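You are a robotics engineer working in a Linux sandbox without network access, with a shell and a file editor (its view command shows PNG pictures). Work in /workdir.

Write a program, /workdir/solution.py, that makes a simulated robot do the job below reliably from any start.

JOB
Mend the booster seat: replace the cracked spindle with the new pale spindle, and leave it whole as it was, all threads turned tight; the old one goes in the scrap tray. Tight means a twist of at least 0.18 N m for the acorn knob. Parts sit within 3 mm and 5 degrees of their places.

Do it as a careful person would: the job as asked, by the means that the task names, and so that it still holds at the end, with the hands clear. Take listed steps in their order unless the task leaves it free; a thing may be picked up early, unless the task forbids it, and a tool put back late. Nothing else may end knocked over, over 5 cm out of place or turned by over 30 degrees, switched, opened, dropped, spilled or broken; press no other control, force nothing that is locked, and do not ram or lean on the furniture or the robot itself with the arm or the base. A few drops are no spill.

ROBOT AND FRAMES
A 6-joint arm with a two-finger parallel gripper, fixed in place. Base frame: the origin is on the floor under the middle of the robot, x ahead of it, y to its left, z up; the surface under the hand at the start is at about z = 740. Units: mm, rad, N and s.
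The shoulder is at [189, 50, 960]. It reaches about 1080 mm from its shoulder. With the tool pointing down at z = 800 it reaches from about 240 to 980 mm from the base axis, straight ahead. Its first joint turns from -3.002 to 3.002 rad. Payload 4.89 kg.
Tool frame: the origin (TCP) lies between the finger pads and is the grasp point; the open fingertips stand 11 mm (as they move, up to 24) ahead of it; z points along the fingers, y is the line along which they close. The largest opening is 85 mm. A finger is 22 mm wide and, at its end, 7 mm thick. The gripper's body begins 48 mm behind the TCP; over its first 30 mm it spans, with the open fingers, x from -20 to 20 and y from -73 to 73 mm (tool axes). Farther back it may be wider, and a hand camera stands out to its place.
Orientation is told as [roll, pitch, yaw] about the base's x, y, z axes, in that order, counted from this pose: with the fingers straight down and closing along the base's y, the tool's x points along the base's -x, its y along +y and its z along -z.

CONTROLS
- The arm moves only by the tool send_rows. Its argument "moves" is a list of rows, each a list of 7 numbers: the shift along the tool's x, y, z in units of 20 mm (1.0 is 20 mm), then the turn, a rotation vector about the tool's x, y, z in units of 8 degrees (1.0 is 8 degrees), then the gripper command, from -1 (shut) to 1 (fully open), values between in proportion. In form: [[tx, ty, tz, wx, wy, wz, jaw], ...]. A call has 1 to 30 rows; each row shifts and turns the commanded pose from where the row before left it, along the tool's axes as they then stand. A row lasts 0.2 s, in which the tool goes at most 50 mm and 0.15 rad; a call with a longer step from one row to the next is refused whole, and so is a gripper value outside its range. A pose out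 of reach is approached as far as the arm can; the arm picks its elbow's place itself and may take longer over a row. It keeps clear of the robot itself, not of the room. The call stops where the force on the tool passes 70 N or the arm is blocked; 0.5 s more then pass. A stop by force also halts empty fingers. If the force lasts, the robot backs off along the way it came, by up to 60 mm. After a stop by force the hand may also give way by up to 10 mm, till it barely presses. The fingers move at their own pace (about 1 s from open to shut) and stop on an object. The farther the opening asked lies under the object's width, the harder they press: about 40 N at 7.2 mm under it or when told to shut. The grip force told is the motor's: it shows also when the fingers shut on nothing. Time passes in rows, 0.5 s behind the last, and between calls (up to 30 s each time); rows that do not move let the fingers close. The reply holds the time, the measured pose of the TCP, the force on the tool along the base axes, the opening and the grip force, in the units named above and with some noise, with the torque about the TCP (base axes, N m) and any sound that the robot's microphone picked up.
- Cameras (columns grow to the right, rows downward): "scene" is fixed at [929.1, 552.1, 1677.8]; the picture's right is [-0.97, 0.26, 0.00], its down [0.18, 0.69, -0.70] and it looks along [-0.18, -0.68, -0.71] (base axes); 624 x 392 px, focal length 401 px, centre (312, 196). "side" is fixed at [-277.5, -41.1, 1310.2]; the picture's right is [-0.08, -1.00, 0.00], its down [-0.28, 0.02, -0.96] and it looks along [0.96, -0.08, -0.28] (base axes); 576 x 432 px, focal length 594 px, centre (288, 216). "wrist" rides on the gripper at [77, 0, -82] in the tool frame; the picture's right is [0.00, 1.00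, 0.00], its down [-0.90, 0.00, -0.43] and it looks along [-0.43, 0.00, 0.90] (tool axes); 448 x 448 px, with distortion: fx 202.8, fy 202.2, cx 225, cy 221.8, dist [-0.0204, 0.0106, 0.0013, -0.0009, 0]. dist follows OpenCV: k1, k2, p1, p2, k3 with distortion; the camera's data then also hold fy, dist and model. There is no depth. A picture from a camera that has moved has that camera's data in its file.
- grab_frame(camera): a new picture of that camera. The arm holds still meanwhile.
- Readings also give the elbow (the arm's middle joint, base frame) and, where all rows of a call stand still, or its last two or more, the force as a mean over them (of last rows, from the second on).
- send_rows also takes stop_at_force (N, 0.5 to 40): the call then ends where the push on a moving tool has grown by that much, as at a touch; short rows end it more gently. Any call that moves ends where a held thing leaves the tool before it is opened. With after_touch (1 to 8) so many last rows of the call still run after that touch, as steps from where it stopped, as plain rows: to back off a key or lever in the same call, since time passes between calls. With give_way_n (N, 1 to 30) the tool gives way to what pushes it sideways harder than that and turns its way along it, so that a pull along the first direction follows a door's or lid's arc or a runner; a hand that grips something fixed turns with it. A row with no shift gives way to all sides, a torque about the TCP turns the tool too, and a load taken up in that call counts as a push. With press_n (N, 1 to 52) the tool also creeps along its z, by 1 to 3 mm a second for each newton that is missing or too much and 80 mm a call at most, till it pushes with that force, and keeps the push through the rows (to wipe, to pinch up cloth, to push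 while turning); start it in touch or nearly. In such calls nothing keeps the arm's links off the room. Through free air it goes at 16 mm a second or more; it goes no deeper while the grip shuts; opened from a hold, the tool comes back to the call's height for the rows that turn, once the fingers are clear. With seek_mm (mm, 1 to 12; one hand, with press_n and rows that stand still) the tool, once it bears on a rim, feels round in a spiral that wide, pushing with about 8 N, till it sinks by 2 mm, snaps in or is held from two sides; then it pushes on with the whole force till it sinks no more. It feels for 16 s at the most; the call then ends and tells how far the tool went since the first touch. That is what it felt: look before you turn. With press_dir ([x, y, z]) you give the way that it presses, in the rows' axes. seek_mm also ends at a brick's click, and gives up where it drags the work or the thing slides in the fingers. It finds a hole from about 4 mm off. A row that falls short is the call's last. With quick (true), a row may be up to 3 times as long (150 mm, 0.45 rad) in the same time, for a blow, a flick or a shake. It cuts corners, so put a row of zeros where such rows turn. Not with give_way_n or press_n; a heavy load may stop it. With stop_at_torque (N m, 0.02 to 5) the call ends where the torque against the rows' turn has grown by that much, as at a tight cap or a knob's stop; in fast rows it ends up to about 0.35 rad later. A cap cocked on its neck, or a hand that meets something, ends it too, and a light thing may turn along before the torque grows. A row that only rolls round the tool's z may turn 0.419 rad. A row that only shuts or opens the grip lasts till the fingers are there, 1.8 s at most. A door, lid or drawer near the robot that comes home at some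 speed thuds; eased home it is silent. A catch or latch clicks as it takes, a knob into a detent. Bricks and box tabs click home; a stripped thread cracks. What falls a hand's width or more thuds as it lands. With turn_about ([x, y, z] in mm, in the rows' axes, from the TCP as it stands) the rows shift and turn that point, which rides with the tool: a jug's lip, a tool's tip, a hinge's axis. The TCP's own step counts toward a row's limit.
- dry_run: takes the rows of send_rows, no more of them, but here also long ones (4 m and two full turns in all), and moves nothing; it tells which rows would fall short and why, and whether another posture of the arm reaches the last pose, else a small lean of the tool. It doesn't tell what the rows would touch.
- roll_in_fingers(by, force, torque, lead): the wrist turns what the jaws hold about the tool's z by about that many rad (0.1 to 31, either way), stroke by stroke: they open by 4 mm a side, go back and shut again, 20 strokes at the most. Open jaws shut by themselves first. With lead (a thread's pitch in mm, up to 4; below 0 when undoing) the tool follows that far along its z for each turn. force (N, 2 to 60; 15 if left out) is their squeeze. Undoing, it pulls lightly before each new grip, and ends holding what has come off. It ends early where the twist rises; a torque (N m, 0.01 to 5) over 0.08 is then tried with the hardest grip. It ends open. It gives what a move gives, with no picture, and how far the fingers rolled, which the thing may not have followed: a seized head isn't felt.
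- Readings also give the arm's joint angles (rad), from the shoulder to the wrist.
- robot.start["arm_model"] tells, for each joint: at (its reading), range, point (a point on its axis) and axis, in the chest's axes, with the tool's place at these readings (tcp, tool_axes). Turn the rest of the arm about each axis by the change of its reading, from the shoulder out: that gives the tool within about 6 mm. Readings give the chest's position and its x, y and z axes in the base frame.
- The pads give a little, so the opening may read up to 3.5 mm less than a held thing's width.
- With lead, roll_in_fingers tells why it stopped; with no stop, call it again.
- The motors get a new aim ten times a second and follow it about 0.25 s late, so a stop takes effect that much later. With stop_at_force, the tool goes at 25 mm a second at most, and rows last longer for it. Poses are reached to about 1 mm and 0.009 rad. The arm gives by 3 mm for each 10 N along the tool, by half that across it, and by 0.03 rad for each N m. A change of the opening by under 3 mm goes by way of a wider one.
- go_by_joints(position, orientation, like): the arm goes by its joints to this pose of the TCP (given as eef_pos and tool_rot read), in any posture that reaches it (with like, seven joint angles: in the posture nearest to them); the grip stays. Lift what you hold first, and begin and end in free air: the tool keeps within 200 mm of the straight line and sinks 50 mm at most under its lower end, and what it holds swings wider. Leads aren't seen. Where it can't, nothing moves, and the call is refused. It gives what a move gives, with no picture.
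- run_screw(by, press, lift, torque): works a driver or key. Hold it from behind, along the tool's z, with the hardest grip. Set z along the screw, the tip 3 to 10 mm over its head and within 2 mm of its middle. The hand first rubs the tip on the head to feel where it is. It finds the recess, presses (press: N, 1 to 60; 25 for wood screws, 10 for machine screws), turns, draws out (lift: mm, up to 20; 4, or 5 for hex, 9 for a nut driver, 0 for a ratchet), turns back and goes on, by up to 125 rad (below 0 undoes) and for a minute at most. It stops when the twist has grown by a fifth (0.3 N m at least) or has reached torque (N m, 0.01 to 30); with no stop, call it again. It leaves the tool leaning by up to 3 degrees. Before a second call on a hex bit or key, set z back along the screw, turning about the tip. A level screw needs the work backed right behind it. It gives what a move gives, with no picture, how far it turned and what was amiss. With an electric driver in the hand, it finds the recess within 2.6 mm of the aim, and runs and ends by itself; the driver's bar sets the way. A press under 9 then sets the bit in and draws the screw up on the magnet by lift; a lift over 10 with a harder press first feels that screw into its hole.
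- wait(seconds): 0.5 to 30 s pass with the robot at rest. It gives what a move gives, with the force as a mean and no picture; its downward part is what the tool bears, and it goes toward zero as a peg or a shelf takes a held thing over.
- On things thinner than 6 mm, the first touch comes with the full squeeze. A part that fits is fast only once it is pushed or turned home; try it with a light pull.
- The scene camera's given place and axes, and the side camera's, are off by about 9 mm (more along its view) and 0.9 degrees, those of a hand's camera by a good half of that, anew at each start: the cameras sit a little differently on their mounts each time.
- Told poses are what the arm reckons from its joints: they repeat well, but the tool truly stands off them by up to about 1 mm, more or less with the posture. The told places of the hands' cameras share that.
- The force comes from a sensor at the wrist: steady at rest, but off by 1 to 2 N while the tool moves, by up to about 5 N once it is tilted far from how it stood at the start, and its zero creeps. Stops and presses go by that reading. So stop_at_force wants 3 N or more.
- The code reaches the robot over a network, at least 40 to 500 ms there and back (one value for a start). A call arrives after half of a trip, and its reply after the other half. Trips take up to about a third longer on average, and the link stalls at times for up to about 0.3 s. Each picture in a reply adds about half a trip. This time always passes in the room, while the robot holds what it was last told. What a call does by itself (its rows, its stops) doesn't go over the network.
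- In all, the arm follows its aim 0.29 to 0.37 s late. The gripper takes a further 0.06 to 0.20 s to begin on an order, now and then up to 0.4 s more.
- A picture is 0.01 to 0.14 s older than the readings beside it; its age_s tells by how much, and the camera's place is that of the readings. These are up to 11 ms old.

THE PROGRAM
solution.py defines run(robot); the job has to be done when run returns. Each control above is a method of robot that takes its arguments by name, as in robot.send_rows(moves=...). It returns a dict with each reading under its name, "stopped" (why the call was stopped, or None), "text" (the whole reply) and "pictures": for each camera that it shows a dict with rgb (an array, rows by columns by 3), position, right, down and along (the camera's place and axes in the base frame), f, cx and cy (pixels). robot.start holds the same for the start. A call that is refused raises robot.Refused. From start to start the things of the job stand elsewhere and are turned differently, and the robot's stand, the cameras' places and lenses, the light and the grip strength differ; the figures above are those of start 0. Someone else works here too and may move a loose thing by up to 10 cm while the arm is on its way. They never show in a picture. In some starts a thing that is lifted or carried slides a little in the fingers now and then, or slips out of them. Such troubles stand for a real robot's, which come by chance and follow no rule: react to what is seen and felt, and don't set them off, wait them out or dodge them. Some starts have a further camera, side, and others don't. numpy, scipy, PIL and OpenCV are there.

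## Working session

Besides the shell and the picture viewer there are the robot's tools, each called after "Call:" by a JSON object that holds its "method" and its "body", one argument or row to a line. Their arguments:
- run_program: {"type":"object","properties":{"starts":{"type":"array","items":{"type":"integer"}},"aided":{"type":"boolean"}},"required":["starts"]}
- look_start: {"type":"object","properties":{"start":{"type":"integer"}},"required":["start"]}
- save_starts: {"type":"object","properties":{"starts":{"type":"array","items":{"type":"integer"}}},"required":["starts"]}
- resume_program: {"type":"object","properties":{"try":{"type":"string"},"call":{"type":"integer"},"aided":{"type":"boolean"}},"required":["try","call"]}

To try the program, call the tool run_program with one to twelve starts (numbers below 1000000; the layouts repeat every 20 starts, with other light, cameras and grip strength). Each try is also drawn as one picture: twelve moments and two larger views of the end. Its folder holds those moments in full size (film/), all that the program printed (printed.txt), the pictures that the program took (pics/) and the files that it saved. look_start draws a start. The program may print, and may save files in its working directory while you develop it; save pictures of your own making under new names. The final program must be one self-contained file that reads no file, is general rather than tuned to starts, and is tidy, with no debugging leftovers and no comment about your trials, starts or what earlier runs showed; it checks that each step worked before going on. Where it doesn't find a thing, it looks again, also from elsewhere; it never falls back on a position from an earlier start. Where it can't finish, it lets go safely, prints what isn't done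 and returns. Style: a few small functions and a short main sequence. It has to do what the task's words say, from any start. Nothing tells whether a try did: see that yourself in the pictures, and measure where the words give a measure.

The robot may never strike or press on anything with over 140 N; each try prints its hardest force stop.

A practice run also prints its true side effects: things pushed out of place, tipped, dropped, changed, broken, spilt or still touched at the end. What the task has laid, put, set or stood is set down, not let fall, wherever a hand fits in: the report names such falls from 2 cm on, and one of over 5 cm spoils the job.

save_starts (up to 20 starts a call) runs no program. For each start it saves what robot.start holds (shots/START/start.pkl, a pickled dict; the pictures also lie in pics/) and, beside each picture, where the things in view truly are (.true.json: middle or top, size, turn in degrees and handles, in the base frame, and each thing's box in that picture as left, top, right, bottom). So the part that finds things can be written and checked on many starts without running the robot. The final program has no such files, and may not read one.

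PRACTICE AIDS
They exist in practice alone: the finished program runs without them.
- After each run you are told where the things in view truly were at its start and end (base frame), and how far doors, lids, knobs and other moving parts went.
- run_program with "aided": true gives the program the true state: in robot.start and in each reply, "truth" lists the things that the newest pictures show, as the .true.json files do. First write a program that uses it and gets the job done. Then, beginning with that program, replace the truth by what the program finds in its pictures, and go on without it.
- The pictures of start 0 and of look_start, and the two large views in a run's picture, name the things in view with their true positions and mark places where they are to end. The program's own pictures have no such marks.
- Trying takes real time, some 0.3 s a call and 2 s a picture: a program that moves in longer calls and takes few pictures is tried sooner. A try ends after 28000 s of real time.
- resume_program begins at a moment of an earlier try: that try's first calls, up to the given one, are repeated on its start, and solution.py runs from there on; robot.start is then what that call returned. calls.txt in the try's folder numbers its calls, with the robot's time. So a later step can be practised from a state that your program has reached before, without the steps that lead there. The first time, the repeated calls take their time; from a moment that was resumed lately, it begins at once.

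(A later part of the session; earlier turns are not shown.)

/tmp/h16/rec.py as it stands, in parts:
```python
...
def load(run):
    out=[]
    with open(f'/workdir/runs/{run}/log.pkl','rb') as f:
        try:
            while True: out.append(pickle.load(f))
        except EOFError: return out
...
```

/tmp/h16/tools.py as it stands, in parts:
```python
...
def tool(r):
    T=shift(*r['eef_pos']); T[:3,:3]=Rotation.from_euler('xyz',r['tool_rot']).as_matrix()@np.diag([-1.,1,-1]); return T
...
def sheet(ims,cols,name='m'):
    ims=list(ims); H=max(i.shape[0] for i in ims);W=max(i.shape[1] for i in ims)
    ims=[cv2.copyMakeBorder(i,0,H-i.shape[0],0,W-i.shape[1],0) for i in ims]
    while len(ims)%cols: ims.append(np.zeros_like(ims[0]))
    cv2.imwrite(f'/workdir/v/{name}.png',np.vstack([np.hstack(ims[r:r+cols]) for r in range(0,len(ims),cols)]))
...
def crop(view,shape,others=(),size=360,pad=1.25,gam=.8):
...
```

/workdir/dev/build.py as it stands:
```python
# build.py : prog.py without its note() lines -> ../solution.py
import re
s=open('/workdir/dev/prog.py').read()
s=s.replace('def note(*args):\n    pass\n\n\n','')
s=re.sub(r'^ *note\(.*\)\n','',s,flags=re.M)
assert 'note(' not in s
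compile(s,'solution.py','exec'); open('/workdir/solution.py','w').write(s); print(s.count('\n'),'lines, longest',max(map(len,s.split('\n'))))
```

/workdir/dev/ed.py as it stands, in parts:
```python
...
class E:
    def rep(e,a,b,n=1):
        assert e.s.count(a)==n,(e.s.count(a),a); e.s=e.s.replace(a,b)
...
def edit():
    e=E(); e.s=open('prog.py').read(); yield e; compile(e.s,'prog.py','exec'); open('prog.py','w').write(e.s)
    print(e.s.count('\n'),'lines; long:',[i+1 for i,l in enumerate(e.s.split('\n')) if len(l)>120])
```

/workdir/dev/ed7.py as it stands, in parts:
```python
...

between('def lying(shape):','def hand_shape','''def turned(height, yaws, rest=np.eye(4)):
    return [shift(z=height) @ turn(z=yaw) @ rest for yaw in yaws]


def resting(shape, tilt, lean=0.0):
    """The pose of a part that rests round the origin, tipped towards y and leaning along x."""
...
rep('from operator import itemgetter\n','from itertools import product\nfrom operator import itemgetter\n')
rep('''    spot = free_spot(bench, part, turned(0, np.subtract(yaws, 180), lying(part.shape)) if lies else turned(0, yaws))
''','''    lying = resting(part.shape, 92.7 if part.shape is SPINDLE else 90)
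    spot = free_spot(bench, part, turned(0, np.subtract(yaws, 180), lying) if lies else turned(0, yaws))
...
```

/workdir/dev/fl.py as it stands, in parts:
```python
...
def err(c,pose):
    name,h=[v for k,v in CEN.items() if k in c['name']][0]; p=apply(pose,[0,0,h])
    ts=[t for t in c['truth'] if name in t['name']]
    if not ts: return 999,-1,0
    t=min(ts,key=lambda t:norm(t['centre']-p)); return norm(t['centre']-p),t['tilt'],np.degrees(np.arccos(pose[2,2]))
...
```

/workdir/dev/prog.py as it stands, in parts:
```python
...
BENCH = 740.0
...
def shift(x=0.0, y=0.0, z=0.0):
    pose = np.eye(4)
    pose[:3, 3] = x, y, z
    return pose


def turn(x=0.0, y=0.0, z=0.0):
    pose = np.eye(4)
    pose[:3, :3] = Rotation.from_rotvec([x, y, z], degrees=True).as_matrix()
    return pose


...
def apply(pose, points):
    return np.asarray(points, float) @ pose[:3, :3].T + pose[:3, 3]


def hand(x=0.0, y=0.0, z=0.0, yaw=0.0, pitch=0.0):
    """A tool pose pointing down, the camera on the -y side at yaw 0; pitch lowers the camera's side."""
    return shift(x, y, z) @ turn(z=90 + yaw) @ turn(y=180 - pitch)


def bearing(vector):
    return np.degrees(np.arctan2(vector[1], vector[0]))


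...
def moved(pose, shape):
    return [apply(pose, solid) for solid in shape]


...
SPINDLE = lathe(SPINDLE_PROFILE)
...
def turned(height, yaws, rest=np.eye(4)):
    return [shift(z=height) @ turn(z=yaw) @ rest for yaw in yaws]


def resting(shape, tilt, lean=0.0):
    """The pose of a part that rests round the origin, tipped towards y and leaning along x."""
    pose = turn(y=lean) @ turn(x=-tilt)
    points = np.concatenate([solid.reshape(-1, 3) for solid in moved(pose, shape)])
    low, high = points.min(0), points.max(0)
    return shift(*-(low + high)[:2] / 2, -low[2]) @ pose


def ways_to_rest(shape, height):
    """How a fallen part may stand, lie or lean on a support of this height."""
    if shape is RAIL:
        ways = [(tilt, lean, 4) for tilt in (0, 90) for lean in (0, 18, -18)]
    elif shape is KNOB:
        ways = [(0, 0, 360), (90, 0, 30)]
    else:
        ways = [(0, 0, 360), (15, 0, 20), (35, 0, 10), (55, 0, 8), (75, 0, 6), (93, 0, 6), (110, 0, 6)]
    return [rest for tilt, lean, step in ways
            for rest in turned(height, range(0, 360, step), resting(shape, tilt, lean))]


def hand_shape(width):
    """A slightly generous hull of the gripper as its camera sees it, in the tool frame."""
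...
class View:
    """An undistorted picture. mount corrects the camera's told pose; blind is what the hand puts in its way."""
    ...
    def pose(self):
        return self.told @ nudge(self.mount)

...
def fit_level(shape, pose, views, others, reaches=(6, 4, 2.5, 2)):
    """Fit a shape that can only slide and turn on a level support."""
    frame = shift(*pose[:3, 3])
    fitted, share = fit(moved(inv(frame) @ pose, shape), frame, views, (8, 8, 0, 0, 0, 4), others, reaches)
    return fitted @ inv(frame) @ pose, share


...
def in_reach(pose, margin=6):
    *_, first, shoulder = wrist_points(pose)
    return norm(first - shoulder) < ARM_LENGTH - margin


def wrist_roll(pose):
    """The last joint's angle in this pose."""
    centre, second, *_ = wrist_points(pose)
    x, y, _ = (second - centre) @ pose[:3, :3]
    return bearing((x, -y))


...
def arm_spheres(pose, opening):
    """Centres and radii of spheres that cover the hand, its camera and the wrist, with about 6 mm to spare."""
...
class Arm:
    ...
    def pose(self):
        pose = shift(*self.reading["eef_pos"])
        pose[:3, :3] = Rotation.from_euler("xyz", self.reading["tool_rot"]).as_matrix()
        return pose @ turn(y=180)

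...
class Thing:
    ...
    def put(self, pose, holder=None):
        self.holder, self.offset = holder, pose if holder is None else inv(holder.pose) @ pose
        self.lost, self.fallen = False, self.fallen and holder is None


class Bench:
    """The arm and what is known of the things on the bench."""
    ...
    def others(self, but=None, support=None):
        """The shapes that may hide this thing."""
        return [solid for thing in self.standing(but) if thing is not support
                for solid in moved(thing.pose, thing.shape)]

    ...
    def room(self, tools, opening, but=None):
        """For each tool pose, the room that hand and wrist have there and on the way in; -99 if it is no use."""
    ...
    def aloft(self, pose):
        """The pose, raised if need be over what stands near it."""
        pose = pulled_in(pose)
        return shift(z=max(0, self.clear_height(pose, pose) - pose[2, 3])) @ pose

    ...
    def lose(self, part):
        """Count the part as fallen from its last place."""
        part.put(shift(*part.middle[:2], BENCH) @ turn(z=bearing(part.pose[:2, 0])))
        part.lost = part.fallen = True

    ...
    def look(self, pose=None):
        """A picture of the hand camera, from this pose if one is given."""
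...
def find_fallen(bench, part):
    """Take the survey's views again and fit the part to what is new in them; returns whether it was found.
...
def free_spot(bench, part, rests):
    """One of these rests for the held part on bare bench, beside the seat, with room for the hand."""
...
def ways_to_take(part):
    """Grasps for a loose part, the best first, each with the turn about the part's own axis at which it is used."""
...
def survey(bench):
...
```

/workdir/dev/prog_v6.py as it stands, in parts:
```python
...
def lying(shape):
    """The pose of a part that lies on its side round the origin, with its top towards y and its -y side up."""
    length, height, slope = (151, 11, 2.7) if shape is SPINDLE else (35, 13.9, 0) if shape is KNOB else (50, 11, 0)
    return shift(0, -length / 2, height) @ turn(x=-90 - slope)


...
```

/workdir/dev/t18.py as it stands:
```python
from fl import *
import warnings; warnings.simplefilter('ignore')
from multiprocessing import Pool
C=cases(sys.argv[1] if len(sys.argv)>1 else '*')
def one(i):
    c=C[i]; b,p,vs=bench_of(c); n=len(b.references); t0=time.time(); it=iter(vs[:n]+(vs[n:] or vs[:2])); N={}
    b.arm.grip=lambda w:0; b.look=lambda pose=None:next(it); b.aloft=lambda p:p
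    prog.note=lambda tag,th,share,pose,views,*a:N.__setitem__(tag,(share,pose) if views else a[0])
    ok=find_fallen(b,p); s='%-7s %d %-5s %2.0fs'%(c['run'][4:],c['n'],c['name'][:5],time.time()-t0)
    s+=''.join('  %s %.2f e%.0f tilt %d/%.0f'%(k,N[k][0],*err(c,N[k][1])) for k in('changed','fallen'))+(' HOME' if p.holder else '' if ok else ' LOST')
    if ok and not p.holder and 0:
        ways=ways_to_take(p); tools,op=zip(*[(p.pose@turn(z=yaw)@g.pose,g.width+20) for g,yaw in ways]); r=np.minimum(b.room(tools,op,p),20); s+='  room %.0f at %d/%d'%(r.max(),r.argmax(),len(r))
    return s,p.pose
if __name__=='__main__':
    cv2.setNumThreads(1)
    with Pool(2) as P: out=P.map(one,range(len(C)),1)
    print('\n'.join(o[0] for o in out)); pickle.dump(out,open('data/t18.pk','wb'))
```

```bash
cd /workdir/dev; cat go.sh; cat rec.py; cat fl.py; cat show.py | head -40; sed -n 260,310p ../runs/039_start111/calls.txt | tr '\n' ';'; ls ../runs/039_start111/pics | tail -30 | tr '\n' ' '
```

```text
#!/bin/bash
# go.sh [run upto [stop]] : write the development wrapper
if [ -z "$1" ]; then A=""; else A=",'$1',$2,${3:-None}"; fi
cat > /workdir/solution.py <<E
import sys; sys.path.insert(0,'/workdir/dev')
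import rec
def run(robot): rec.main(robot$A)
E
"""Development harness: records calls, replays an earlier try, compares estimates with the truth."""
import pickle,json,os,sys,time,traceback,zlib
import numpy as np,cv2
import prog
from prog import *
np.set_printoptions(precision=1,suppress=True,linewidth=170)
class End(BaseException): pass
class Rec:
    def __init__(s,robot,replay=None,upto=0,stop=None,out='log.pkl'):
        s.robot=robot; s.old=replay or []; s.upto=upto; s.stop=stop; s.n=0; s.truth=[]; s.f=open(out,'wb') if out else None
        s.start=s.old[0][2] if s.old else robot.start; s.save('start',{},s.start); s.t0=time.time(); s.time=0
        s.notes=open('notes.txt','w') if out else None
        s.Refused=getattr(robot,'Refused',ValueError)
    said=0
    def say(s,*a):
        s.said+=1
        if s.said<8: print(*a)
        if s.notes: print(*a,file=s.notes)
    def save(s,name,k,r):
        if s.f: pickle.dump((name,k,r),s.f); s.f.flush()
    def __getattr__(s,name):
        def call(**k):
            if s.stop and s.n>=s.stop: raise End
            s.n+=1
            if s.n<=s.upto:
                if s.old[s.n][0]!=name: print('REPLAY MISMATCH at',s.n,name,s.old[s.n][0]); raise End
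                r=s.old[s.n][2]
            elif s.robot is None: raise End
            else: r=getattr(s.robot,name)(**k)
            s.save(name,k,r); s.time=r.get('time_s',s.time)
            if r.get('truth') and r.get('pictures'): s.truth=r['truth']
            if s.n>s.upto or s.robot is None:
                extra=[l for l in r['text'].split('\n') if any(w in l for w in ('reach','leant','stops so far','left the','slid','slip'))and not l.startswith(('truth','{','['))]
                if (r.get('stopped') and not any(w in r['stopped'] for w in('changed by as much','torque asked'))) or extra: s.say(' #',s.n,(r.get('stopped') or '')[14:60],[e[:50] for e in extra if not e.startswith('stopped')])
            return r
        return call
def load(run):
    out=[]
    with open(f'/workdir/runs/{run}/log.pkl','rb') as f:
        try:
            while True: out.append(pickle.load(f))
        except EOFError: return out
CEN={'knob':('acorn',17.5),'rail':('comb rail',25),'spindle':('spindle',75.5),'tray':('scrap',4),'seat':('booster',0)}
def make_note(rec,hook=None):
    def note(tag,thing,share,pose,views,*more):
        nm=thing.name if thing else ''; key=[k for k in CEN if k in nm]; err=''
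        if key and rec.truth and views:
            name,h=CEN[key[0]]; c=apply(pose,[0,-79 if key[0]=='seat' else 0,120.5 if key[0]=='seat' else h])
            ts=[t for t in rec.truth if name in t['name'] and 'stand' not in t['name']]
            if ts:
                t=min(ts,key=lambda t:norm(np.array(t.get('centre',t.get('top')))-c)); e=c-t.get('centre',t.get('top'))
                err=f"err {turn(z=135)[:3,:3]@e} tilt {t.get('tilt')}"
                if key[0] in('rail','seat','tray'): err+=' dyaw %.1f'%((bearing(pose[:2,0])-t['yaw']+90)%180-90)
        if tag.startswith('hold'): more=(as_six(inv(thing.holder.pose)@pose@inv(thing.offset))[[0,2,4]],)
        if rec.n>=rec.upto or rec.robot is None: print(rec.n,'%.0fs'%rec.time,tag,nm,'%.2f'%share,err,*more,file=rec.notes or sys.stdout,flush=True)
        if hook: hook(rec,tag,thing,share,pose,views)
    return note
class Dropper:
    """Practice only: opens the fingers part of the way through a carry, behind the program's back."""
    def __init__(s,rec,plan):
        s.rec=rec; s.plan=dict(plan); s.carry=-1; s.part=None; s.k=0; s.seen={}; s.bench=None; s.key=None
    def __getattr__(s,n): return getattr(s.rec,n)
    def send_rows(s,moves,**k):
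        b=s.bench; part=b.held if b else None
        if part is not s.part:
            s.part=part; s.k=0.0
            if part:
                late=b.new.holder is b.seat
                s.key=part.name.split()[0]+('2' if late else '1')
        if part and s.key in s.plan and not k.get('press_n'):
            for i,m in enumerate(moves):
                s.k+=20*norm(m[:3])
                if s.k>s.plan[s.key]:
                    del s.plan[s.key]
                    s.rec.send_rows(moves=moves[:i+1],**k)
                    s.rec.send_rows(moves=[[0]*6+[min(1,(b.arm.width+12)/42.5-1)]])
                    r=dict(s.rec.send_rows(moves=[[0]*6+[-1]])); r['stopped']='the held thing left the tool'
                    P=inv(b.seat.pose)@b.arm.pose; print(' DROP',s.key,'call',s.rec.n,apply(inv(b.seat.pose),r['eef_pos']).round()); return r
        return s.rec.send_rows(moves=moves,**k)
def claim(plans):
    for i,p in enumerate(plans):
        try: os.mkdir(f'/workdir/dev/claims/{i}'); return p
        except FileExistsError: pass
    return {}
def main(robot,run=None,upto=0,stop=None,hook=None,out='log.pkl',plans=None):
    if plans: robot.start['plan']=claim(plans)
    rec=Rec(robot,load(run) if run else None,upto,stop,out); prog.note=make_note(rec,hook)
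    rob=rec
    if rec.start.get('plan'):
        rob=Dropper(rec,rec.start['plan']); init=prog.Bench.__init__; print('plan',rec.start['plan'])
        def keep(s,r): init(s,r); rob.bench=s
        prog.Bench.__init__=keep
    try: prog.run(rob)
    except End: pass
    except Exception: traceback.print_exc(file=sys.stdout)
    print('calls',rec.n,'real %.0f'%(time.time()-rec.t0))
from tools import *
import prog,copy
class R: Refused=KeyError; start={'eef_pos':[0,0,0],'tool_rot':[0,0,0],'width':85}
def cases(pat='*'): return [c for f in sorted(glob.glob(f'/workdir/dev/data/{pat}.fall')) for c in pickle.load(open(f,'rb'))]
def unpack(vs):
    vs=[copy.copy(v) for v in vs]
    for v in vs: v.rgb=np.float32(v.rgb); v.mount=v.mount.copy()
    return vs
def bench_of(c):
    b=Bench(R())
    for t,(n,off,h,lost,fallen) in zip(b.things,c['things']):
        t.name,t.offset,t.holder,t.lost,t.fallen=n,off,{None:None,'seat':b.seat,'arm':b.arm}[h],lost,fallen
        if n.startswith('cracked'): b.cracked=t; t.keeper=b.tray; b.new.home=t.home
    b.references=unpack(c['refs'])
    return b,[t for t in b.things if t.name==c['name']][0],unpack(c['views'])
CEN={'knob':('acorn',17.5),'rail':('comb rail',25),'new':('pale spindle',75.5),'cracked':('cracked',75.5)}
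def err(c,pose):
    name,h=[v for k,v in CEN.items() if k in c['name']][0]; p=apply(pose,[0,0,h])
    ts=[t for t in c['truth'] if name in t['name']]
    if not ts: return 999,-1,0
    t=min(ts,key=lambda t:norm(t['centre']-p)); return norm(t['centre']-p),t['tilt'],np.degrees(np.arccos(pose[2,2]))
def heat(v,im,s=1):
    base=cv2.cvtColor(np.uint8(v.rgb),cv2.COLOR_RGB2BGR).astype(np.float32)*.55
    base[np.isnan(im)]=base[np.isnan(im)]*.5+[70,0,0]
    base[...,1]+=np.nan_to_num(im)*160
    return cv2.resize(base.clip(0,255).astype(np.uint8),None,fx=s,fy=s)
# show.py run cols scale call... : replay offline and draw the fits noted at these calls
import sys,rec,tools,prog,io,contextlib
from tools import *
run,cols,sc=sys.argv[1],int(sys.argv[2]),float(sys.argv[3]); calls=[int(a) for a in sys.argv[4:]]; ims=[]
B=[]; init=prog.Bench.__init__
def keep(s,r): init(s,r); B.append(s)
prog.Bench.__init__=keep
def hook(r,tag,thing,share,pose,views):
    if r.n in calls:
        for v in views:
            shape=B[0].assembly(thing) if thing.name=='seat' else thing.shape
            im=draw(v,moved(pose,shape),sc,B[0].others(thing),gam=.8); cv2.putText(im,f'{r.n} {tag} {thing.name} {share:.2f}',(4,16),0,.55,(255,255,0),2); ims.append(im)
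L=rec.load(run)
buf=io.StringIO()
with contextlib.redirect_stdout(buf if calls else sys.stdout): rec.main(None,run,len(L)-1,max(calls) if calls else None,hook,None)
if calls:
    print('\n'.join(l for l in buf.getvalue().split('\n') if l.split(' ')[0] in map(str,calls) or 'MISM' in l or 'Error' in l)); sheet(ims,cols)
260 637.6 s send_rows;261 639.0 s send_rows;262 640.7 s send_rows;263 643.8 s send_rows;264 645.3 s send_rows;265 649.6 s send_rows;266 650.0 s grab_frame;267 652.8 s send_rows;268 656.0 s send_rows;269 656.4 s grab_frame;270 659.0 s send_rows;271 659.5 s grab_frame;272 663.5 s send_rows;273 663.9 s grab_frame;274 666.8 s send_rows;275 667.3 s grab_frame;276 671.0 s send_rows;277 671.5 s grab_frame;278 676.2 s send_rows;279 676.8 s grab_frame;280 681.6 s send_rows;281 682.0 s grab_frame;282 684.9 s send_rows;283 685.4 s grab_frame;284 698.0 s send_rows;285 702.9 s send_rows;286 703.4 s grab_frame;287 705.7 s send_rows;288 706.3 s grab_frame;289 715.9 s send_rows;290 717.2 s send_rows;291 720.3 s send_rows;292 721.6 s send_rows;293 723.0 s send_rows;294 726.1 s send_rows;295 727.4 s send_rows;296 728.7 s send_rows;297 731.7 s send_rows;298 733.1 s send_rows;299 734.4 s send_rows;300 735.8 s send_rows;301 737.1 s send_rows;302 738.5 s send_rows;303 739.9 s send_rows;304 741.2 s send_rows;305 742.5 s send_rows;306 743.9 s send_rows;281_wrist.json 281_wrist.png 287_wrist.json 287_wrist.png 299_wrist.json 299_wrist.png 303_wrist.json 303_wrist.png 313_wrist.json 313_wrist.png 316_wrist.json 316_wrist.png 318_wrist.json 318_wrist.png 320_wrist.json 320_wrist.png 322_wrist.json 322_wrist.png 324_wrist.json 324_wrist.png 326_wrist.json 326_wrist.png 329_wrist.json 329_wrist.png 331_wrist.json 331_wrist.png 334_wrist.json 334_wrist.png 336_wrist.json 336_wrist.png 
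```

```bash
cd /workdir/dev; ./go.sh; cat ../solution.py
```

```text
import sys; sys.path.insert(0,'/workdir/dev')
import rec
def run(robot): rec.main(robot)
```

Call:
{"method": "run_program", "body": {
  "starts": [111],
  "aided": true
}}

```text
start 111: the program ran to its end; ended at 930 s after 371 calls; force stops 0; side effects: none; picture: runs/040_start111/film.png
truly, at the start (base frame, mm): dark spindle middle [764.0, -322.0, 875.0], turned -135.0 degrees; pale spindle middle [527.0, -502.0, 825.0], turned -163.0 degrees; dark spindle middle [705.0, -381.0, 875.0], turned -135.0 degrees; dark spindle middle [675.0, -411.0, 875.0], turned -135.0 degrees; comb rail middle [720.0, -366.0, 964.0], turned -135.0 degrees; acorn knob middle [794.0, -292.0, 986.0], turned -135.0 degrees; acorn knob middle [646.0, -440.0, 986.0], turned -135.0 degrees; cracked spindle middle [735.0, -351.0, 875.0], turned -135.0 degrees; scrap top [926.0, -134.0, 744.0], turned -133.0 degrees
truly, at the end (base frame, mm): dark spindle middle [764.0, -323.0, 875.0], turned -136.0 degrees; pale spindle middle [734.0, -353.0, 875.0], turned -163.0 degrees; dark spindle middle [704.0, -382.0, 875.0], turned -136.0 degrees; dark spindle middle [674.0, -412.0, 875.0], turned -136.0 degrees; comb rail middle [719.0, -367.0, 964.0], turned -135.0 degrees; acorn knob middle [794.0, -294.0, 986.0], turned 82.0 degrees; acorn knob middle [644.0, -441.0, 986.0], turned 147.0 degrees; cracked spindle middle [926.0, -132.0, 752.0], turned -41.0 degrees; scrap top [925.0, -133.0, 744.0], turned -132.0 degrees; booster seat middle [664.0, -311.0, 860.0], turned -136.0 degrees
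The seat is mended and the cracked spindle lies in the tray.
calls 371 real 1176
```

```bash
cd /workdir/dev; python3 build.py; ls ../runs/039_start111/pics/*.png | xargs -n1 basename | tr '\n' ' '; cat ../runs/039_start111/pics/336_wrist.json; grep -c grab_frame ../runs/039_start111/calls.txt; cat tools.py
```

```text
1421 lines, longest 120
000_scene.png 000_side.png 000_wrist.png 001_scene.png 004_wrist.png 007_wrist.png 011_wrist.png 015_wrist.png 017_wrist.png 020_wrist.png 022_wrist.png 025_wrist.png 030_wrist.png 036_wrist.png 093_wrist.png 105_wrist.png 110_wrist.png 160_wrist.png 171_wrist.png 177_wrist.png 180_wrist.png 184_wrist.png 193_wrist.png 196_wrist.png 200_wrist.png 206_wrist.png 212_wrist.png 216_wrist.png 222_wrist.png 226_wrist.png 231_wrist.png 235_wrist.png 240_wrist.png 249_wrist.png 252_wrist.png 255_wrist.png 257_wrist.png 259_wrist.png 261_wrist.png 263_wrist.png 265_wrist.png 267_wrist.png 270_wrist.png 272_wrist.png 276_wrist.png 281_wrist.png 287_wrist.png 299_wrist.png 303_wrist.png 313_wrist.png 316_wrist.png 318_wrist.png 320_wrist.png 322_wrist.png 324_wrist.png 326_wrist.png 329_wrist.png 331_wrist.png 334_wrist.png 336_wrist.png {"position": [837.2, 104.6, 1030.1], "right": [0.7118, 0.7024, 0.0073], "down": [0.6314, -0.6443, 0.4316], "along": [0.3079, -0.3026, -0.902], "f": 202.8, "cx": 225.0, "cy": 221.8, "fy": 202.2, "dist": [-0.0204, 0.0106, 0.0013, -0.0009, 0], "model": "radial", "age_s": 0.032}57
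import pickle,json,glob,sys,time
import numpy as np,cv2
np.set_printoptions(precision=2,suppress=True,linewidth=180)
import prog as V
from prog import *
six=as_six
def tool(r):
    T=shift(*r['eef_pos']); T[:3,:3]=Rotation.from_euler('xyz',r['tool_rot']).as_matrix()@np.diag([-1.,1,-1]); return T
def loadviews(run,mount):
    log=pickle.load(open(f'/workdir/runs/{run}/log.pkl','rb'))
    return [View(g["pictures"]["wrist"],mount,tool(r),moved(tool(r),hand_shape(r['width']))) for r,g in log if 'wrist' in g['pictures']],[g.get('truth') for r,g in log if 'wrist' in g['pictures']]
def truth(n): return {t['name']:t for f in glob.glob(f'/workdir/shots/{n%20}/pics/*.true.json') for t in json.load(open(f))['things']}
def chair_true(n):
    T=json.load(open(f'/workdir/shots/{n%20}/pics/000_scene.true.json'))['things']
    c=np.mean([t['centre'][:2] for t in T if t['name'] in('dark spindle','cracked spindle','comb rail','acorn knob')],0)
    return shift(*c,740)@turn(z=-135)
def chair_shape(sockets=SOCKETS,rail=True,knobs=POSTS):
    s=list(V.SEAT)
    for x in sockets: s+=moved(shift(x,0,SOCKET_FLOOR),V.SPINDLE)
    if rail: s+=moved(shift(z=RAIL_BOTTOM),V.RAIL)
    for x in knobs: s+=moved(shift(x,0,KNOB_BOTTOM),V.KNOB)
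    return s
def draw(view,shape,s=2,others=(),hand=True,gam=1):
    im=cv2.resize((255*(view.rgb[:,:,::-1]/255)**gam).astype(np.uint8),None,fx=s,fy=s,interpolation=cv2.INTER_CUBIC)
    def dot(p,c): cv2.circle(im,tuple(np.round(((p+.5)*s-.5)*8).astype(int)),7,c,-1,cv2.LINE_AA,3)
    if hand and view.blind:
        p,_=outline(view.blind,view.pose[:3,3],.015)
        for q in view.project(p[~hidden(p+(view.pose[:3,3]-p)*.01,view.pose[:3,3],view.blind)]):
            if abs(q).max()<2000: dot(q,(255,0,255))
    if len(shape):
        p,n=visible_outline(view,shape,others)
        if len(p):
            px=view.project(p); o,c=edge_offsets(view,px,n,2)
            for q,oo,cc in zip(px,o,c): dot(q,(0,255,0) if abs(oo)<.8 and cc>4 else (255,128,0))
    return im
def sheet(ims,cols,name='m'):
    ims=list(ims); H=max(i.shape[0] for i in ims);W=max(i.shape[1] for i in ims)
    ims=[cv2.copyMakeBorder(i,0,H-i.shape[0],0,W-i.shape[1],0) for i in ims]
    while len(ims)%cols: ims.append(np.zeros_like(ims[0]))
    cv2.imwrite(f'/workdir/v/{name}.png',np.vstack([np.hstack(ims[r:r+cols]) for r in range(0,len(ims),cols)]))
MS=(5,5,8,.7,.7,.7)
def calibrated(n):
    m=np.zeros(6); vs,tr=loadviews(f'012_start{n}',m); T=chair_true(n)
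    T,q=fit(chair_shape(),T,vs[:1],(20,20,0,0,0,5),reaches=(10,6,3),mount_slack=MS)
    T,q=fit(chair_shape(),T,vs[:5],(20,20,2,0,0,5),reaches=(10,6,4,2.5,2),mount_slack=MS)
    return vs,T,m,q
def data(pat='*'):
    out=[]
    for f in sorted(glob.glob(f'/workdir/dev/data/{pat}.pkl')):
        for d in pickle.load(open(f,'rb')):
            d['run']=f.split('/')[-1][:-4]
            for v in d['views']:
                if v.rgb.dtype==np.uint8: v.rgb=v.rgb.view(U8)
            out.append(d)
    return out
class U8(np.ndarray): pass
def views_of(d):
    import copy
    vs=[copy.copy(v) for v in d['views']]
    for v in vs: v.rgb=np.asarray(v.rgb,np.float32); v.mount=v.mount.copy()
    return vs
def shape_of(name): return V.KNOB if 'knob' in name else V.SPINDLE if 'spindle' in name else getattr(V,name.upper())
def others_of(d): return [s for n,p in d['others'] for s in moved(p,shape_of(n))]
def assembly_of(d): return shape_of(d['name'])+[s for n,p in d['parts'] for s in moved(p,shape_of(n))]
def crop(view,shape,others=(),size=360,pad=1.25,gam=.8):
    px=view.project(np.concatenate([s.reshape(-1,3) for s in shape])).clip(0,447); c=(px.max(0)+px.min(0))/2; h=max((px.max(0)-px.min(0)).max()*pad/2,12); s=size/(2*h)
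    M=np.array([[s,0,size/2-s*c[0]],[0,s,size/2-s*c[1]]])
    im=cv2.warpAffine((255*(view.rgb[:,:,::-1]/255)**gam).astype(np.uint8),M,(size,size),flags=cv2.INTER_CUBIC)
    p,n=visible_outline(view,shape,others)
    if len(p):
        px=view.project(p); o,cc=edge_offsets(view,px,n,2)
        for q,oo,k in zip(px,o,cc): cv2.circle(im,tuple(np.round((M@np.r_[q,1])*8).astype(int)),9,(0,255,0) if abs(oo)<.8 and k>4 else (255,128,0),-1,cv2.LINE_AA,3)
    return im
```

```bash
cd /workdir/dev; cat > t35.py <<'E'
from tools import *
import prog,rec
from PIL import Image
run='039_start111'
L=rec.load('040_start111'); s=L[0][2]; w=s['pictures']['wrist']
def cam(p):
    T=shift(*p['position']); T[:3,:3]=Rotation.from_matrix(np.c_[p['right'],p['down'],p['along']]).as_matrix(); return T
C=inv(tool(s))@cam(w)
class R: Refused=KeyError; start=s
b=Bench(R())
def view(n):
    p=json.load(open(f'../runs/{run}/pics/{n:03d}_wrist.json')); p['rgb']=np.array(Image.open(f'../runs/{run}/pics/{n:03d}_wrist.png').convert('RGB'))
    T=cam(p)@inv(C); return View(p,b.mount,T,moved(T,hand_shape(85)))
def note(tag,th,share,pose,views,*a): print(tag,getattr(th,'name',''),'%.2f'%share,None if pose is None else (apply(pose,[0,0,75.5]),pose[:3,2]),*a)
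prog.note=note
it=iter([4,7,11,15,17,20,22,25,316,318,320,322,324,326,329,331,334,336])
b.look=lambda pose=None:view(next(it)); b.arm.grip=lambda w:0; b.aloft=lambda p:p
R.grab_frame=lambda s,camera:L[1][2]
survey(b)
b.rail.put(shift(567,-626,740)@turn(z=-135)); b.knobs[0].put(shift(448,-416,740)); b.knobs[1].put(shift(769,-107,740))
b.cracked.put(shift(927,-135,740)@turn(z=-40-90)@resting(SPINDLE,92.7))
b.new.put(shift(750,-280,740)); b.lose(b.new)
print(find_fallen(b,b.new)); p=b.new
ways=ways_to_take(p); tools,op=zip(*[(p.pose@turn(z=yaw)@g.pose,g.width+20) for g,yaw in ways]); print(b.room(tools,op,p))
for T,o in list(zip(tools,op))[-5:]:
    c,r=arm_spheres(T,o); print(T[:3,3],T[:3,2],in_reach(T),wrist_roll(T),(c[:,2]-r+6*(r<20)).min()-BENCH)
print(min(s[...,2].min() for s in moved(p.pose,p.shape))-BENCH)
pickle.dump((p.pose,),open('data/t35.pk','wb'))
E
OMP_NUM_THREADS=1 python3 t35.py
```

```text
first seat 0.94 (array([ 717. , -364.7,  815.5]), array([0., 0., 1.]))
survey seat 0.92 (array([ 719.6, -366.6,  817.3]), array([-0., -0.,  1.]))
crack  0.00 None [1.190000057220459, 4.289999961853027, 1.090000033378601, 1.25]
find 0.65 tray 0.80 (array([ 925.4, -133.6,  815.5]), array([0., 0., 1.]))
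find 0.66 new spindle 0.83 (array([ 526.9, -503.3,  825.5]), array([0., 0., 1.]))
changed new spindle 0.66 (array([861.6,  -8.4, 735. ]), array([-0.7, -0.7, -0.1]))
fallen new spindle 0.55 (array([862.5,  -8.8, 739.9]), array([-0.7, -0.7,  0.1]))
True
[-99.  -99.  -99.  -99.  -99.  -99.  -99.  -99.  -99.  -99.  -99.  -99.  -99.  -99.  -99.  -99.   31.8 -99.  -99.  -99.   32.4]
[847.7 -25.6 763.2] [ 0.2  0.3 -0.9] True 115.67957480612077 6.9206328980419585
[867.9  -2.8 757.2] [-0.1 -0.1 -1. ] True 124.10036171354072 0.298378758659851
[867.9  -2.8 757.2] [-0.1 -0.1 -1. ] True -55.899638286459286 0.298378758659851
[891.   23.2 754.1] [-0.1 -0.1 -1. ] True 126.07723075720459 -2.7722476829083007
[844.8 -28.8 761.3] [-0.1 -0.1 -1. ] True -57.97713475878467 4.359191521376488
-12.700495787976593
```

```bash
cd /workdir/dev; cat ed.py; grep -n "def find_fallen" -A 26 prog.py; grep -n "92.7" prog.py
```

```text
"""tiny editing helper: with edit() as e: e.rep(a,b)"""
import contextlib
class E:
    def rep(e,a,b,n=1):
        assert e.s.count(a)==n,(e.s.count(a),a); e.s=e.s.replace(a,b)
    def between(e,a,b,new):
        i=e.s.index(a); j=e.s.index(b,i); e.s=e.s[:i]+new+e.s[j:]
@contextlib.contextmanager
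def edit():
    e=E(); e.s=open('prog.py').read(); yield e; compile(e.s,'prog.py','exec'); open('prog.py','w').write(e.s)
    print(e.s.count('\n'),'lines; long:',[i+1 for i,l in enumerate(e.s.split('\n')) if len(l)>120])
842:def find_fallen(bench, part):
843-    """Take the survey's views again and fit the part to what is new in them; returns whether it was found.
844-
845-    It may also have come down where it was then, on the seat or in its stand. The rail's ends look alike: if it is
846-    upright, it is taken to have turned as little as possible.
847-    """
848-    bench.arm.grip(85)
849-    views = [bench.look(before.tool) for before in bench.references]
850-    home = bench.seat.pose @ part.home
851-    places = [shift(z=4) @ home] + [bench.stand.pose] * (part is bench.new)
852-    fits = best_fits(bench, part, search_changes(bench, part, views) + places, views, places)
853-    note("changed", part, fits[0][1], fits[0][0], views)
854-    frame = bench.facing(apply(fits[0][0], surface(part.shape, 50)[0]).mean(0))
855-    views += [bench.look(bench.aloft(frame @ hand(x, -20, 170))) for x in (60, -60)]
856-    slid = [pose @ shift(z=z) for pose, *_ in fits[:3] for z in (0, -12, 12, -24, 24, -36, 36)]
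857-    pose, share, new = best_fits(bench, part, slid, views, places)[0]
858-    note("fallen", part, share, pose, views)
859-    if part.shape is RAIL and pose[2, 2] > 0.5 and pose[:3, 0] @ part.pose[:3, 0] < 0:
860-        pose = pose @ turn(z=180)
861-    if share > (0.65 if part.shape is KNOB else 0.48) and new > 0.22:
862-        at_home = norm((pose - home)[:2, 3]) < 6 and pose[2, 2] > 0.98 and pose[2, 3] > home[2, 3] - 6
863-        part.put(pose, bench.seat if at_home else None)
864-    return not part.lost
865-
866-
867-def locate(bench, thing):
868-    """Look for a thing near its last place, then from other sides and farther round."""
1097:    lying = resting(part.shape, 92.7 if part.shape is SPINDLE else 90)
```

View /workdir/runs/039_start103/film.png

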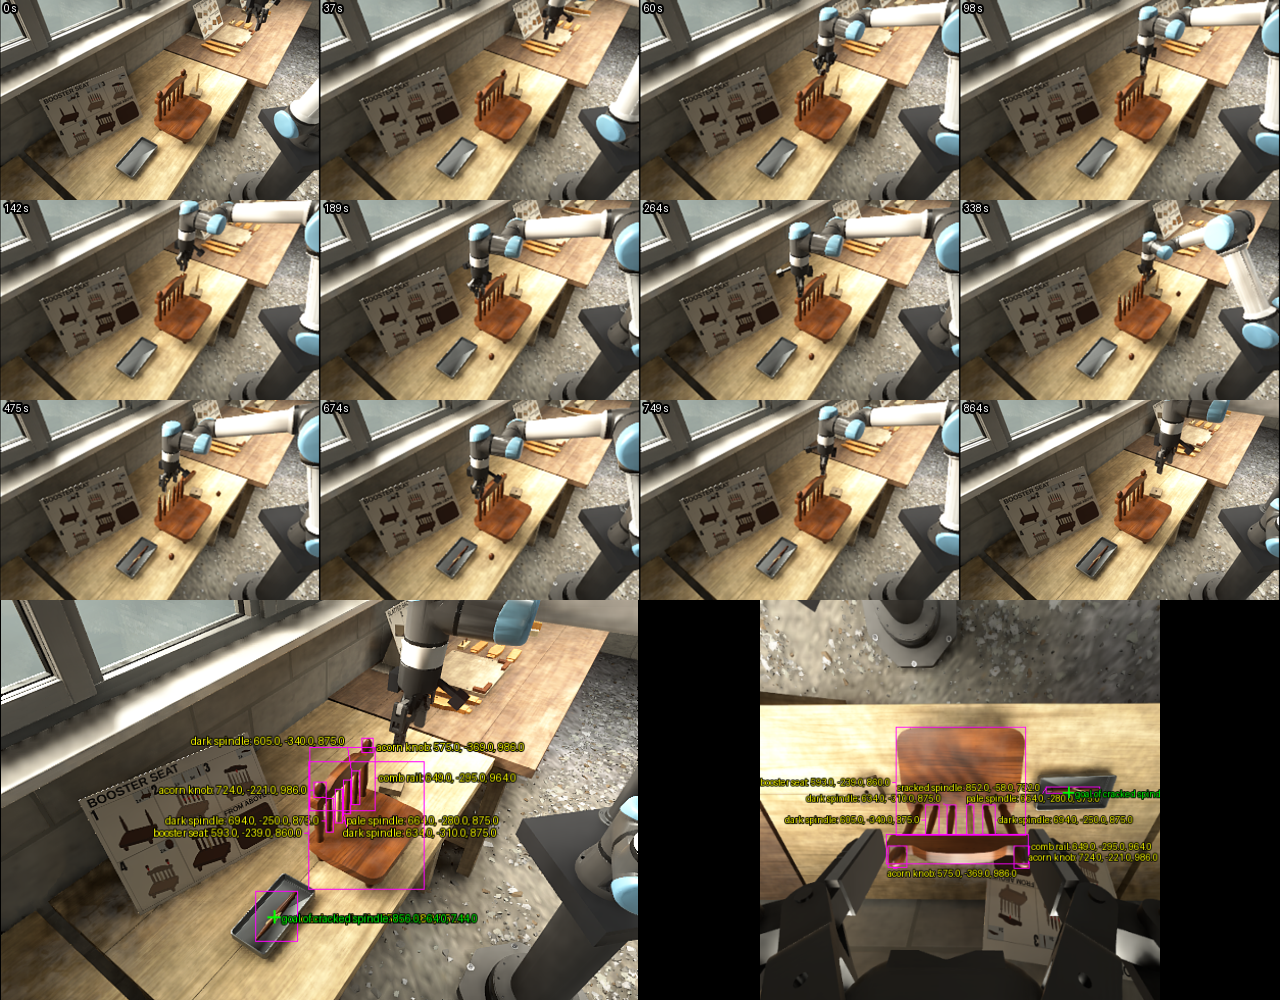

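```bash
cd /workdir/dev; awk '$2>295 && $2<385' ../runs/039_start103/calls.txt | tr '\n' ';'; echo; for f in $(ls ../runs/039_start103/pics/*_wrist.json | sed -n 14,24p); do echo -n "$(basename $f) "; python3 -c "
import json,sys; p=json.load(open('$f')); print(p['position'],p['along'])"; done
cat > ed9.py <<'E'
from ed import edit
with edit() as e:
    e.rep('''def ways_to_rest(shape, height):''','''def lying(shape):
    return resting(shape, 92.7 if shape is SPINDLE else 90)


def ways_to_rest(shape, height):''')
    e.rep('''    lying = resting(part.shape, 92.7 if part.shape is SPINDLE else 90)
    spot = free_spot(bench, part, turned(0, np.subtract(yaws, 180), lying) if lies else turned(0, yaws))
''','''    spot = free_spot(bench, part, turned(0, np.subtract(yaws, 180), lying(part.shape)) if lies else turned(0, yaws))
''')
    e.rep('''def resting(shape, tilt, lean=0.0):
    """The pose of a part that rests round the origin, tipped towards y and leaning along x."""
    pose = turn(y=lean) @ turn(x=-tilt)
    points = np.concatenate([solid.reshape(-1, 3) for solid in moved(pose, shape)])
    low, high = points.min(0), points.max(0)
    return shift(*-(low + high)[:2] / 2, -low[2]) @ pose
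''','''def footing(shape, pose):
    """The point under the shape's middle, at the height of its lowest point."""
    points = np.concatenate([solid.reshape(-1, 3) for solid in moved(pose, shape)])
    low, high = points.min(0), points.max(0)
    return np.r_[(low + high)[:2] / 2, low[2]]


def resting(shape, tilt, lean=0.0):
    """The pose of a part that rests round the origin, tipped towards y and leaning along x."""
    pose = turn(y=lean) @ turn(x=-tilt)
    return shift(*-footing(shape, pose)) @ pose
''')
    e.rep('''def find_fallen(bench, part):''','''def resting_on_bench(bench, part, pose, share, views):
    """A free fit that reaches down to the bench: laid flat on it if that fits about as well, else kept out of it."""
    x, y, low = footing(part.shape, pose)
    if low > BENCH + 5:
        return pose
    flat = turn(z=bearing(pose[:2, 0])) if pose[2, 2] > 0.7 else turn(z=bearing(pose[:2, 2]) - 90) @ lying(part.shape)
    flat, flat_share = fit_level(part.shape, shift(x, y, BENCH) @ flat, views, bench.others(part, part.keeper))
    note("flat", part, flat_share, flat, views)
    return flat if flat_share > share - 0.08 else shift(z=max(0, BENCH - low)) @ pose


def find_fallen(bench, part):''')
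    e.rep('''    views += [bench.look(bench.aloft(frame @ hand(x, -20, 170))) for x in (60, -60)]
''','''    views += [bench.look(bench.aloft(frame @ hand(x, y, 170))) for x, y in ((0, -120), (60, -20), (-60, -20))]
''')
    e.rep('''    note("fallen", part, share, pose, views)
''','''    note("fallen", part, share, pose, views)
    pose = resting_on_bench(bench, part, pose, share, views)
''')
E
python3 ed9.py
python3 - <<'E'
s=open('/workdir/dev/t18.py').read()
s=s.replace("it=iter(vs[:n]+(vs[n:] or vs[:2]))","it=iter(vs[:n]+(vs[n:] or vs[:2])+vs[:1])")
s=s.replace("for k in('changed','fallen'))","for k in('fallen','flat') if k in N)+'  final e%.1f %d/%.0f'%err(c,p.pose)")
s=s.replace("and not p.holder and 0:","and not p.holder:")
open('/workdir/dev/t18.py','w').write(s)
s=open('/workdir/dev/t35.py').read().replace("334,336])","334,336,316])"); open('/workdir/dev/t35.py','w').write(s)
E
OMP_NUM_THREADS=1 python3 t35.py | tail -14
```

```text
131 296.2 s send_rows;132 297.7 s send_rows;133 299.9 s send_rows;134 303.4 s send_rows;135 303.7 s grab_frame;136 305.4 s send_rows;137 306.6 s send_rows;138 307.9 s send_rows;139 310.5 s send_rows;140 310.8 s grab_frame;141 312.7 s send_rows;142 316.8 s send_rows;143 317.1 s grab_frame;144 320.5 s send_rows;145 331.4 s send_rows;146 331.7 s grab_frame;147 333.1 s send_rows;148 334.6 s send_rows;149 335.8 s send_rows;150 337.3 s send_rows;151 338.4 s send_rows;152 340.8 s send_rows;153 342.8 s send_rows;154 344.1 s send_rows;155 351.8 s send_rows;156 352.1 s grab_frame;157 353.6 s send_rows;158 354.8 s send_rows;159 356.1 s send_rows;160 357.7 s send_rows;161 359.4 s send_rows;162 360.9 s send_rows;163 363.1 s send_rows;164 367.5 s send_rows;165 367.9 s grab_frame;166 369.9 s send_rows;167 370.2 s grab_frame;168 372.0 s send_rows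;169 374.6 s send_rows;170 381.4 s send_rows;171 381.6 s grab_frame;172 383.4 s send_rows;173 384.9 s send_rows;
108_wrist.json [669.4, -165.6, 1082.8] [0.2974, -0.3075, -0.9039]
157_wrist.json [264.3, -370.5, 883.0] [0.3071, -0.3061, -0.9011]
168_wrist.json [593.7, -348.4, 1123.9] [0.3039, 0.3054, -0.9024]
173_wrist.json [594.1, -349.3, 1051.9] [0.3047, 0.3053, -0.9022]
176_wrist.json [594.4, -349.7, 1131.4] [0.3041, 0.3055, -0.9024]
180_wrist.json [434.1, -638.5, 883.8] [0.3045, 0.3055, -0.9022]
191_wrist.json [434.7, -640.3, 882.3] [0.3075, 0.3043, -0.9017]
201_wrist.json [757.9, 35.2, 1145.1] [0.3071, -0.2982, -0.9038]
203_wrist.json [643.5, -20.1, 1141.2] [0.3053, -0.3062, -0.9017]
208_wrist.json [531.5, -145.3, 894.3] [0.6994, -0.7099, -0.0828]
213_wrist.json [579.2, -196.1, 894.0] [0.707, -0.7028, -0.079]
1460 lines; long: []
crack  0.00 None [1.190000057220459, 4.289999961853027, 1.090000033378601, 1.25]
find 0.65 tray 0.80 (array([ 925.4, -133.6,  815.5]), array([0., 0., 1.]))
find 0.66 new spindle 0.83 (array([ 526.9, -503.3,  825.5]), array([0., 0., 1.]))
changed new spindle 0.66 (array([861.6,  -8.4, 735. ]), array([-0.7, -0.7, -0.1]))
fallen new spindle 0.55 (array([862.5,  -8.8, 739.9]), array([-0.7, -0.7,  0.1]))
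flat new spindle 0.66 (array([859.7,  -8.7, 747.5]), array([-0.6, -0.8, -0. ]))
True
[-99.  -99.  -99.  -99.  -99.  -99.  -99.  -99.  -99.  -99.  -99.  -99.  -99.  -99.  -99.  -99.   25.8  49.4  49.4  49.1  32.6]
[843.5 -28.3 767.6] [ 0.3  0.4 -0.9] True 111.90298317181656 12.015325410756077
[863.2  -4.4 765.8] [-0. -0. -1.] True 119.65078488852666 8.775345482257649
[863.2  -4.4 765.8] [-0. -0. -1.] True -60.34921511147334 8.775345482257649
[885.5  22.6 767.4] [-0. -0. -1.] True 121.792072926373 10.424071257095193
[841.  -31.4 765.1] [-0. -0. -1.] True -62.60011668286128 8.126605999667618
0.0
```

```bash
cd /workdir/dev; OMP_NUM_THREADS=1 python3 t18.py
```

```text
start0  198 crack 17s  fallen 0.78 e1 tilt 53/54  flat 0.41 e41 tilt 53/93  final e0.9 53/54  room 20 at 8/13
start10 170 rail  24s  fallen 0.90 e2 tilt 90/92  flat 0.89 e2 tilt 90/90  final e1.9 90/90  room -1 at 4/6
start10 250 new s 18s  fallen 0.79 e3 tilt 63/62  final e2.8 63/62  room 20 at 17/21
start11 151 left  11s  fallen 1.00 e2 tilt 0/1  flat 1.00 e2 tilt 0/0  final e1.8 0/0  room 20 at 2/16
start11 193 rail  24s  fallen 0.98 e2 tilt 0/0  flat 0.97 e2 tilt 0/0  final e1.6 0/0  room 20 at 0/6
start11 275 new s 12s  fallen 0.61 e9 tilt 93/96  flat 0.60 e8 tilt 93/93  final e8.2 93/93  room -23 at 19/21
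start13 188 crack 17s  fallen 0.71 e1 tilt 93/93  final e1.0 93/93  room 7 at 8/13
start13 305 new s 15s  fallen 0.69 e1 tilt 11/11  final e0.6 11/11  room 20 at 0/21
start17 92 right  4s  fallen 0.86 e1 tilt 0/1  final e1.0 0/1 HOME
start2  94 right  4s  fallen 0.44 e218 tilt 0/5  final e347.4 0/0 LOST
start3  169 rail  23s  fallen 0.86 e1 tilt 90/91  flat 0.85 e1 tilt 90/90  final e1.0 90/90  room 20 at 2/6
start4  172 rail  26s  fallen 0.85 e1 tilt 90/92  final e0.8 90/92  room 20 at 4/6
start4  234 crack 19s  fallen 0.78 e4 tilt 0/0  final e3.7 0/0  room 20 at 4/13
start5  150 left  12s  fallen 0.96 e1 tilt 0/0  final e1.4 0/0  room 12 at 14/16
start5  210 rail  23s  fallen 0.94 e1 tilt 90/90  flat 0.93 e0 tilt 90/90  final e0.3 90/90  room 20 at 0/6
start5  262 crack 17s  fallen 0.83 e1 tilt 80/81  final e0.5 80/81  room -49 at 11/13
start6  226 new s 19s  fallen 0.55 e9 tilt 93/92  flat 0.62 e1 tilt 93/93  final e0.8 93/93  room 19 at 17/21
start7  154 left  12s  fallen 0.92 e2 tilt 90/90  flat 0.89 e2 tilt 90/90  final e2.0 90/90  room -11 at 0/4
start7  255 new s 15s  fallen 0.79 e2 tilt 0/0  final e2.2 0/0  room 20 at 1/21
start7  337 rail  28s  fallen 0.93 e1 tilt 28/28  flat 0.37 e59 tilt 28/0  final e0.5 28/28  room 20 at 0/6
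start8  199 crack 18s  fallen 0.80 e1 tilt 93/93  flat 0.77 e1 tilt 93/93  final e0.6 93/93  room 20 at 8/13
start0  253 rail  24s  fallen 0.93 e0 tilt 0/1  flat 0.93 e0 tilt 0/0  final e0.4 0/0  room 20 at 0/6
start11 283 left   4s  fallen 0.58 e415 tilt 0/5  final e445.3 0/0 LOST
start13 341 right 12s  fallen 0.89 e2 tilt 90/90  flat 0.88 e1 tilt 90/90  final e1.0 90/90  room -11 at 2/4
start17 252 rail  22s  fallen 0.92 e1 tilt 0/1  flat 0.91 e0 tilt 0/0  final e0.4 0/0  room 20 at 0/6
start3  167 rail   9s  fallen 0.87 e1 tilt 0/1  final e1.1 0/1 HOME
start32 169 rail  24s  fallen 0.95 e1 tilt 90/89  flat 0.94 e1 tilt 90/90  final e0.6 90/90  room 20 at 0/6
start34 230 new s 13s  fallen 0.80 e1 tilt 0/0  final e0.7 0/0  room 20 at 0/21
start4  224 new s 20s  fallen 0.66 e3 tilt 93/93  flat 0.61 e3 tilt 93/93  final e3.1 93/93  room 2 at 17/21
start6  169 rail  27s  fallen 0.87 e0 tilt 90/89  final e0.3 90/89  room 2 at 0/6
start7  193 crack 18s  fallen 0.75 e993 tilt 93/101  final e993.0 93/101  room -12 at 12/13
start9  94 right  4s  fallen 0.87 e1 tilt 0/2  final e1.4 0/2 HOME
start71 200 crack 18s  fallen 0.62 e4 tilt 90/84  final e4.2 90/84  room 12 at 8/13
start64 223 new s 19s  fallen 0.87 e1 tilt 93/93  final e1.2 93/93  room 5 at 19/21
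start17 226 new s 19s  fallen 0.70 e1 tilt 93/93  flat 0.70 e1 tilt 93/93  final e0.6 93/93  room 3 at 19/21
start19 195 crack 18s  fallen 0.88 e2 tilt 93/94  flat 0.87 e2 tilt 93/93  final e1.8 93/93  room -4 at 11/13
start7  195 crack 18s  fallen 0.80 e1 tilt 93/93  final e1.1 93/93  room 7 at 8/13
start9  225 new s 16s  fallen 0.81 e2 tilt 0/0  flat 0.80 e1 tilt 0/0  final e0.7 0/0  room 20 at 0/21
start11 227 new s  9s  fallen 0.44 e492 tilt 93/4  final e404.5 93/0 LOST
start14 199 crack 18s  fallen 0.68 e4 tilt 93/90  flat 0.80 e1 tilt 93/93  final e1.5 93/93  room -14 at 12/13
start3  226 new s 18s  fallen 0.63 e3 tilt 93/92  flat 0.58 e2 tilt 93/93  final e2.0 93/93  room 20 at 16/21
start6  198 crack 17s  fallen 0.83 e2 tilt 75/75  flat 0.58 e20 tilt 75/93  final e1.9 75/75  room 9 at 0/13
start12 228 new s 20s  fallen 0.80 e1 tilt 93/92  final e1.4 93/92  room 7 at 16/21
start4  226 new s 20s  fallen 0.91 e1 tilt 93/93  final e1.2 93/93  room 8 at 16/21
start9  225 new s 19s  fallen 0.66 e2 tilt 93/93  flat 0.62 e2 tilt 93/93  final e2.0 93/93  room 16 at 20/21
start16 228 new s 19s  fallen 0.64 e3 tilt 0/1  final e3.4 0/1  room 20 at 0/21
start18 225 new s 20s  fallen 0.76 e2 tilt 0/0  final e1.6 0/0  room 20 at 0/21
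start8  228 new s 18s  fallen 0.71 e3 tilt 0/0  flat 0.66 e1 tilt 0/0  final e0.8 0/0  room 20 at 1/21
start9  226 new s 16s  fallen 0.40 e24 tilt 93/91  flat 0.37 e20 tilt 93/93  final e133.3 93/0 LOST
```

```bash
cd /workdir/dev; cat >> t35.py <<'E'
vs=[view(n) for n in (316,318,334,336)]
tr=shift(867,-14,740)@turn(z=bearing(p.pose[:2,2])-90)@lying(SPINDLE)
sheet([crop(v,moved(p.pose,SPINDLE),size=330) for v in vs]+[crop(v,moved(tr,SPINDLE),size=330) for v in vs],4)
vs=[view(n) for n in (316,318,320,322,324,326,329,331,334,336)]
for d in range(-4,16,2):
    for flip in (0,180):
        q,s=fit_level(SPINDLE,shift(.77*d,-.64*d)@shift(859.7,-8.7,740)@turn(z=bearing(p.pose[:2,2])-90+flip)@lying(SPINDLE),vs,b.others(p,p.keeper)); print(d,flip,apply(q,[0,0,75.5]),'%.2f'%s)
E
OMP_NUM_THREADS=1 python3 t35.py | tail -20
```

```text
-4 0 [859.6  -8.7 747.5] 0.67
-4 180 [860.5  -5.4 747.5] 0.54
-2 0 [859.6  -8.7 747.5] 0.66
-2 180 [860.7  -5.3 747.5] 0.53
0 0 [859.6  -8.8 747.5] 0.66
0 180 [860.7  -5.3 747.5] 0.53
2 0 [859.6  -8.8 747.5] 0.66
2 180 [864.1  -7.5 747.5] 0.37
4 0 [863.5  -5.5 747.5] 0.43
4 180 [865.  -11.  747.5] 0.40
6 0 [868.4 -15.2 747.5] 0.70
6 180 [868.6 -15.6 747.5] 0.46
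8 0 [868.4 -15.2 747.5] 0.70
8 180 [870.2 -15.7 747.5] 0.40
10 0 [868.4 -15.2 747.5] 0.70
10 180 [869.8 -16.2 747.5] 0.43
12 0 [868.4 -15.2 747.5] 0.69
12 180 [870.1 -17.7 747.5] 0.43
14 0 [868.4 -15.2 747.5] 0.69
14 180 [869.2 -19.  747.5] 0.39
```

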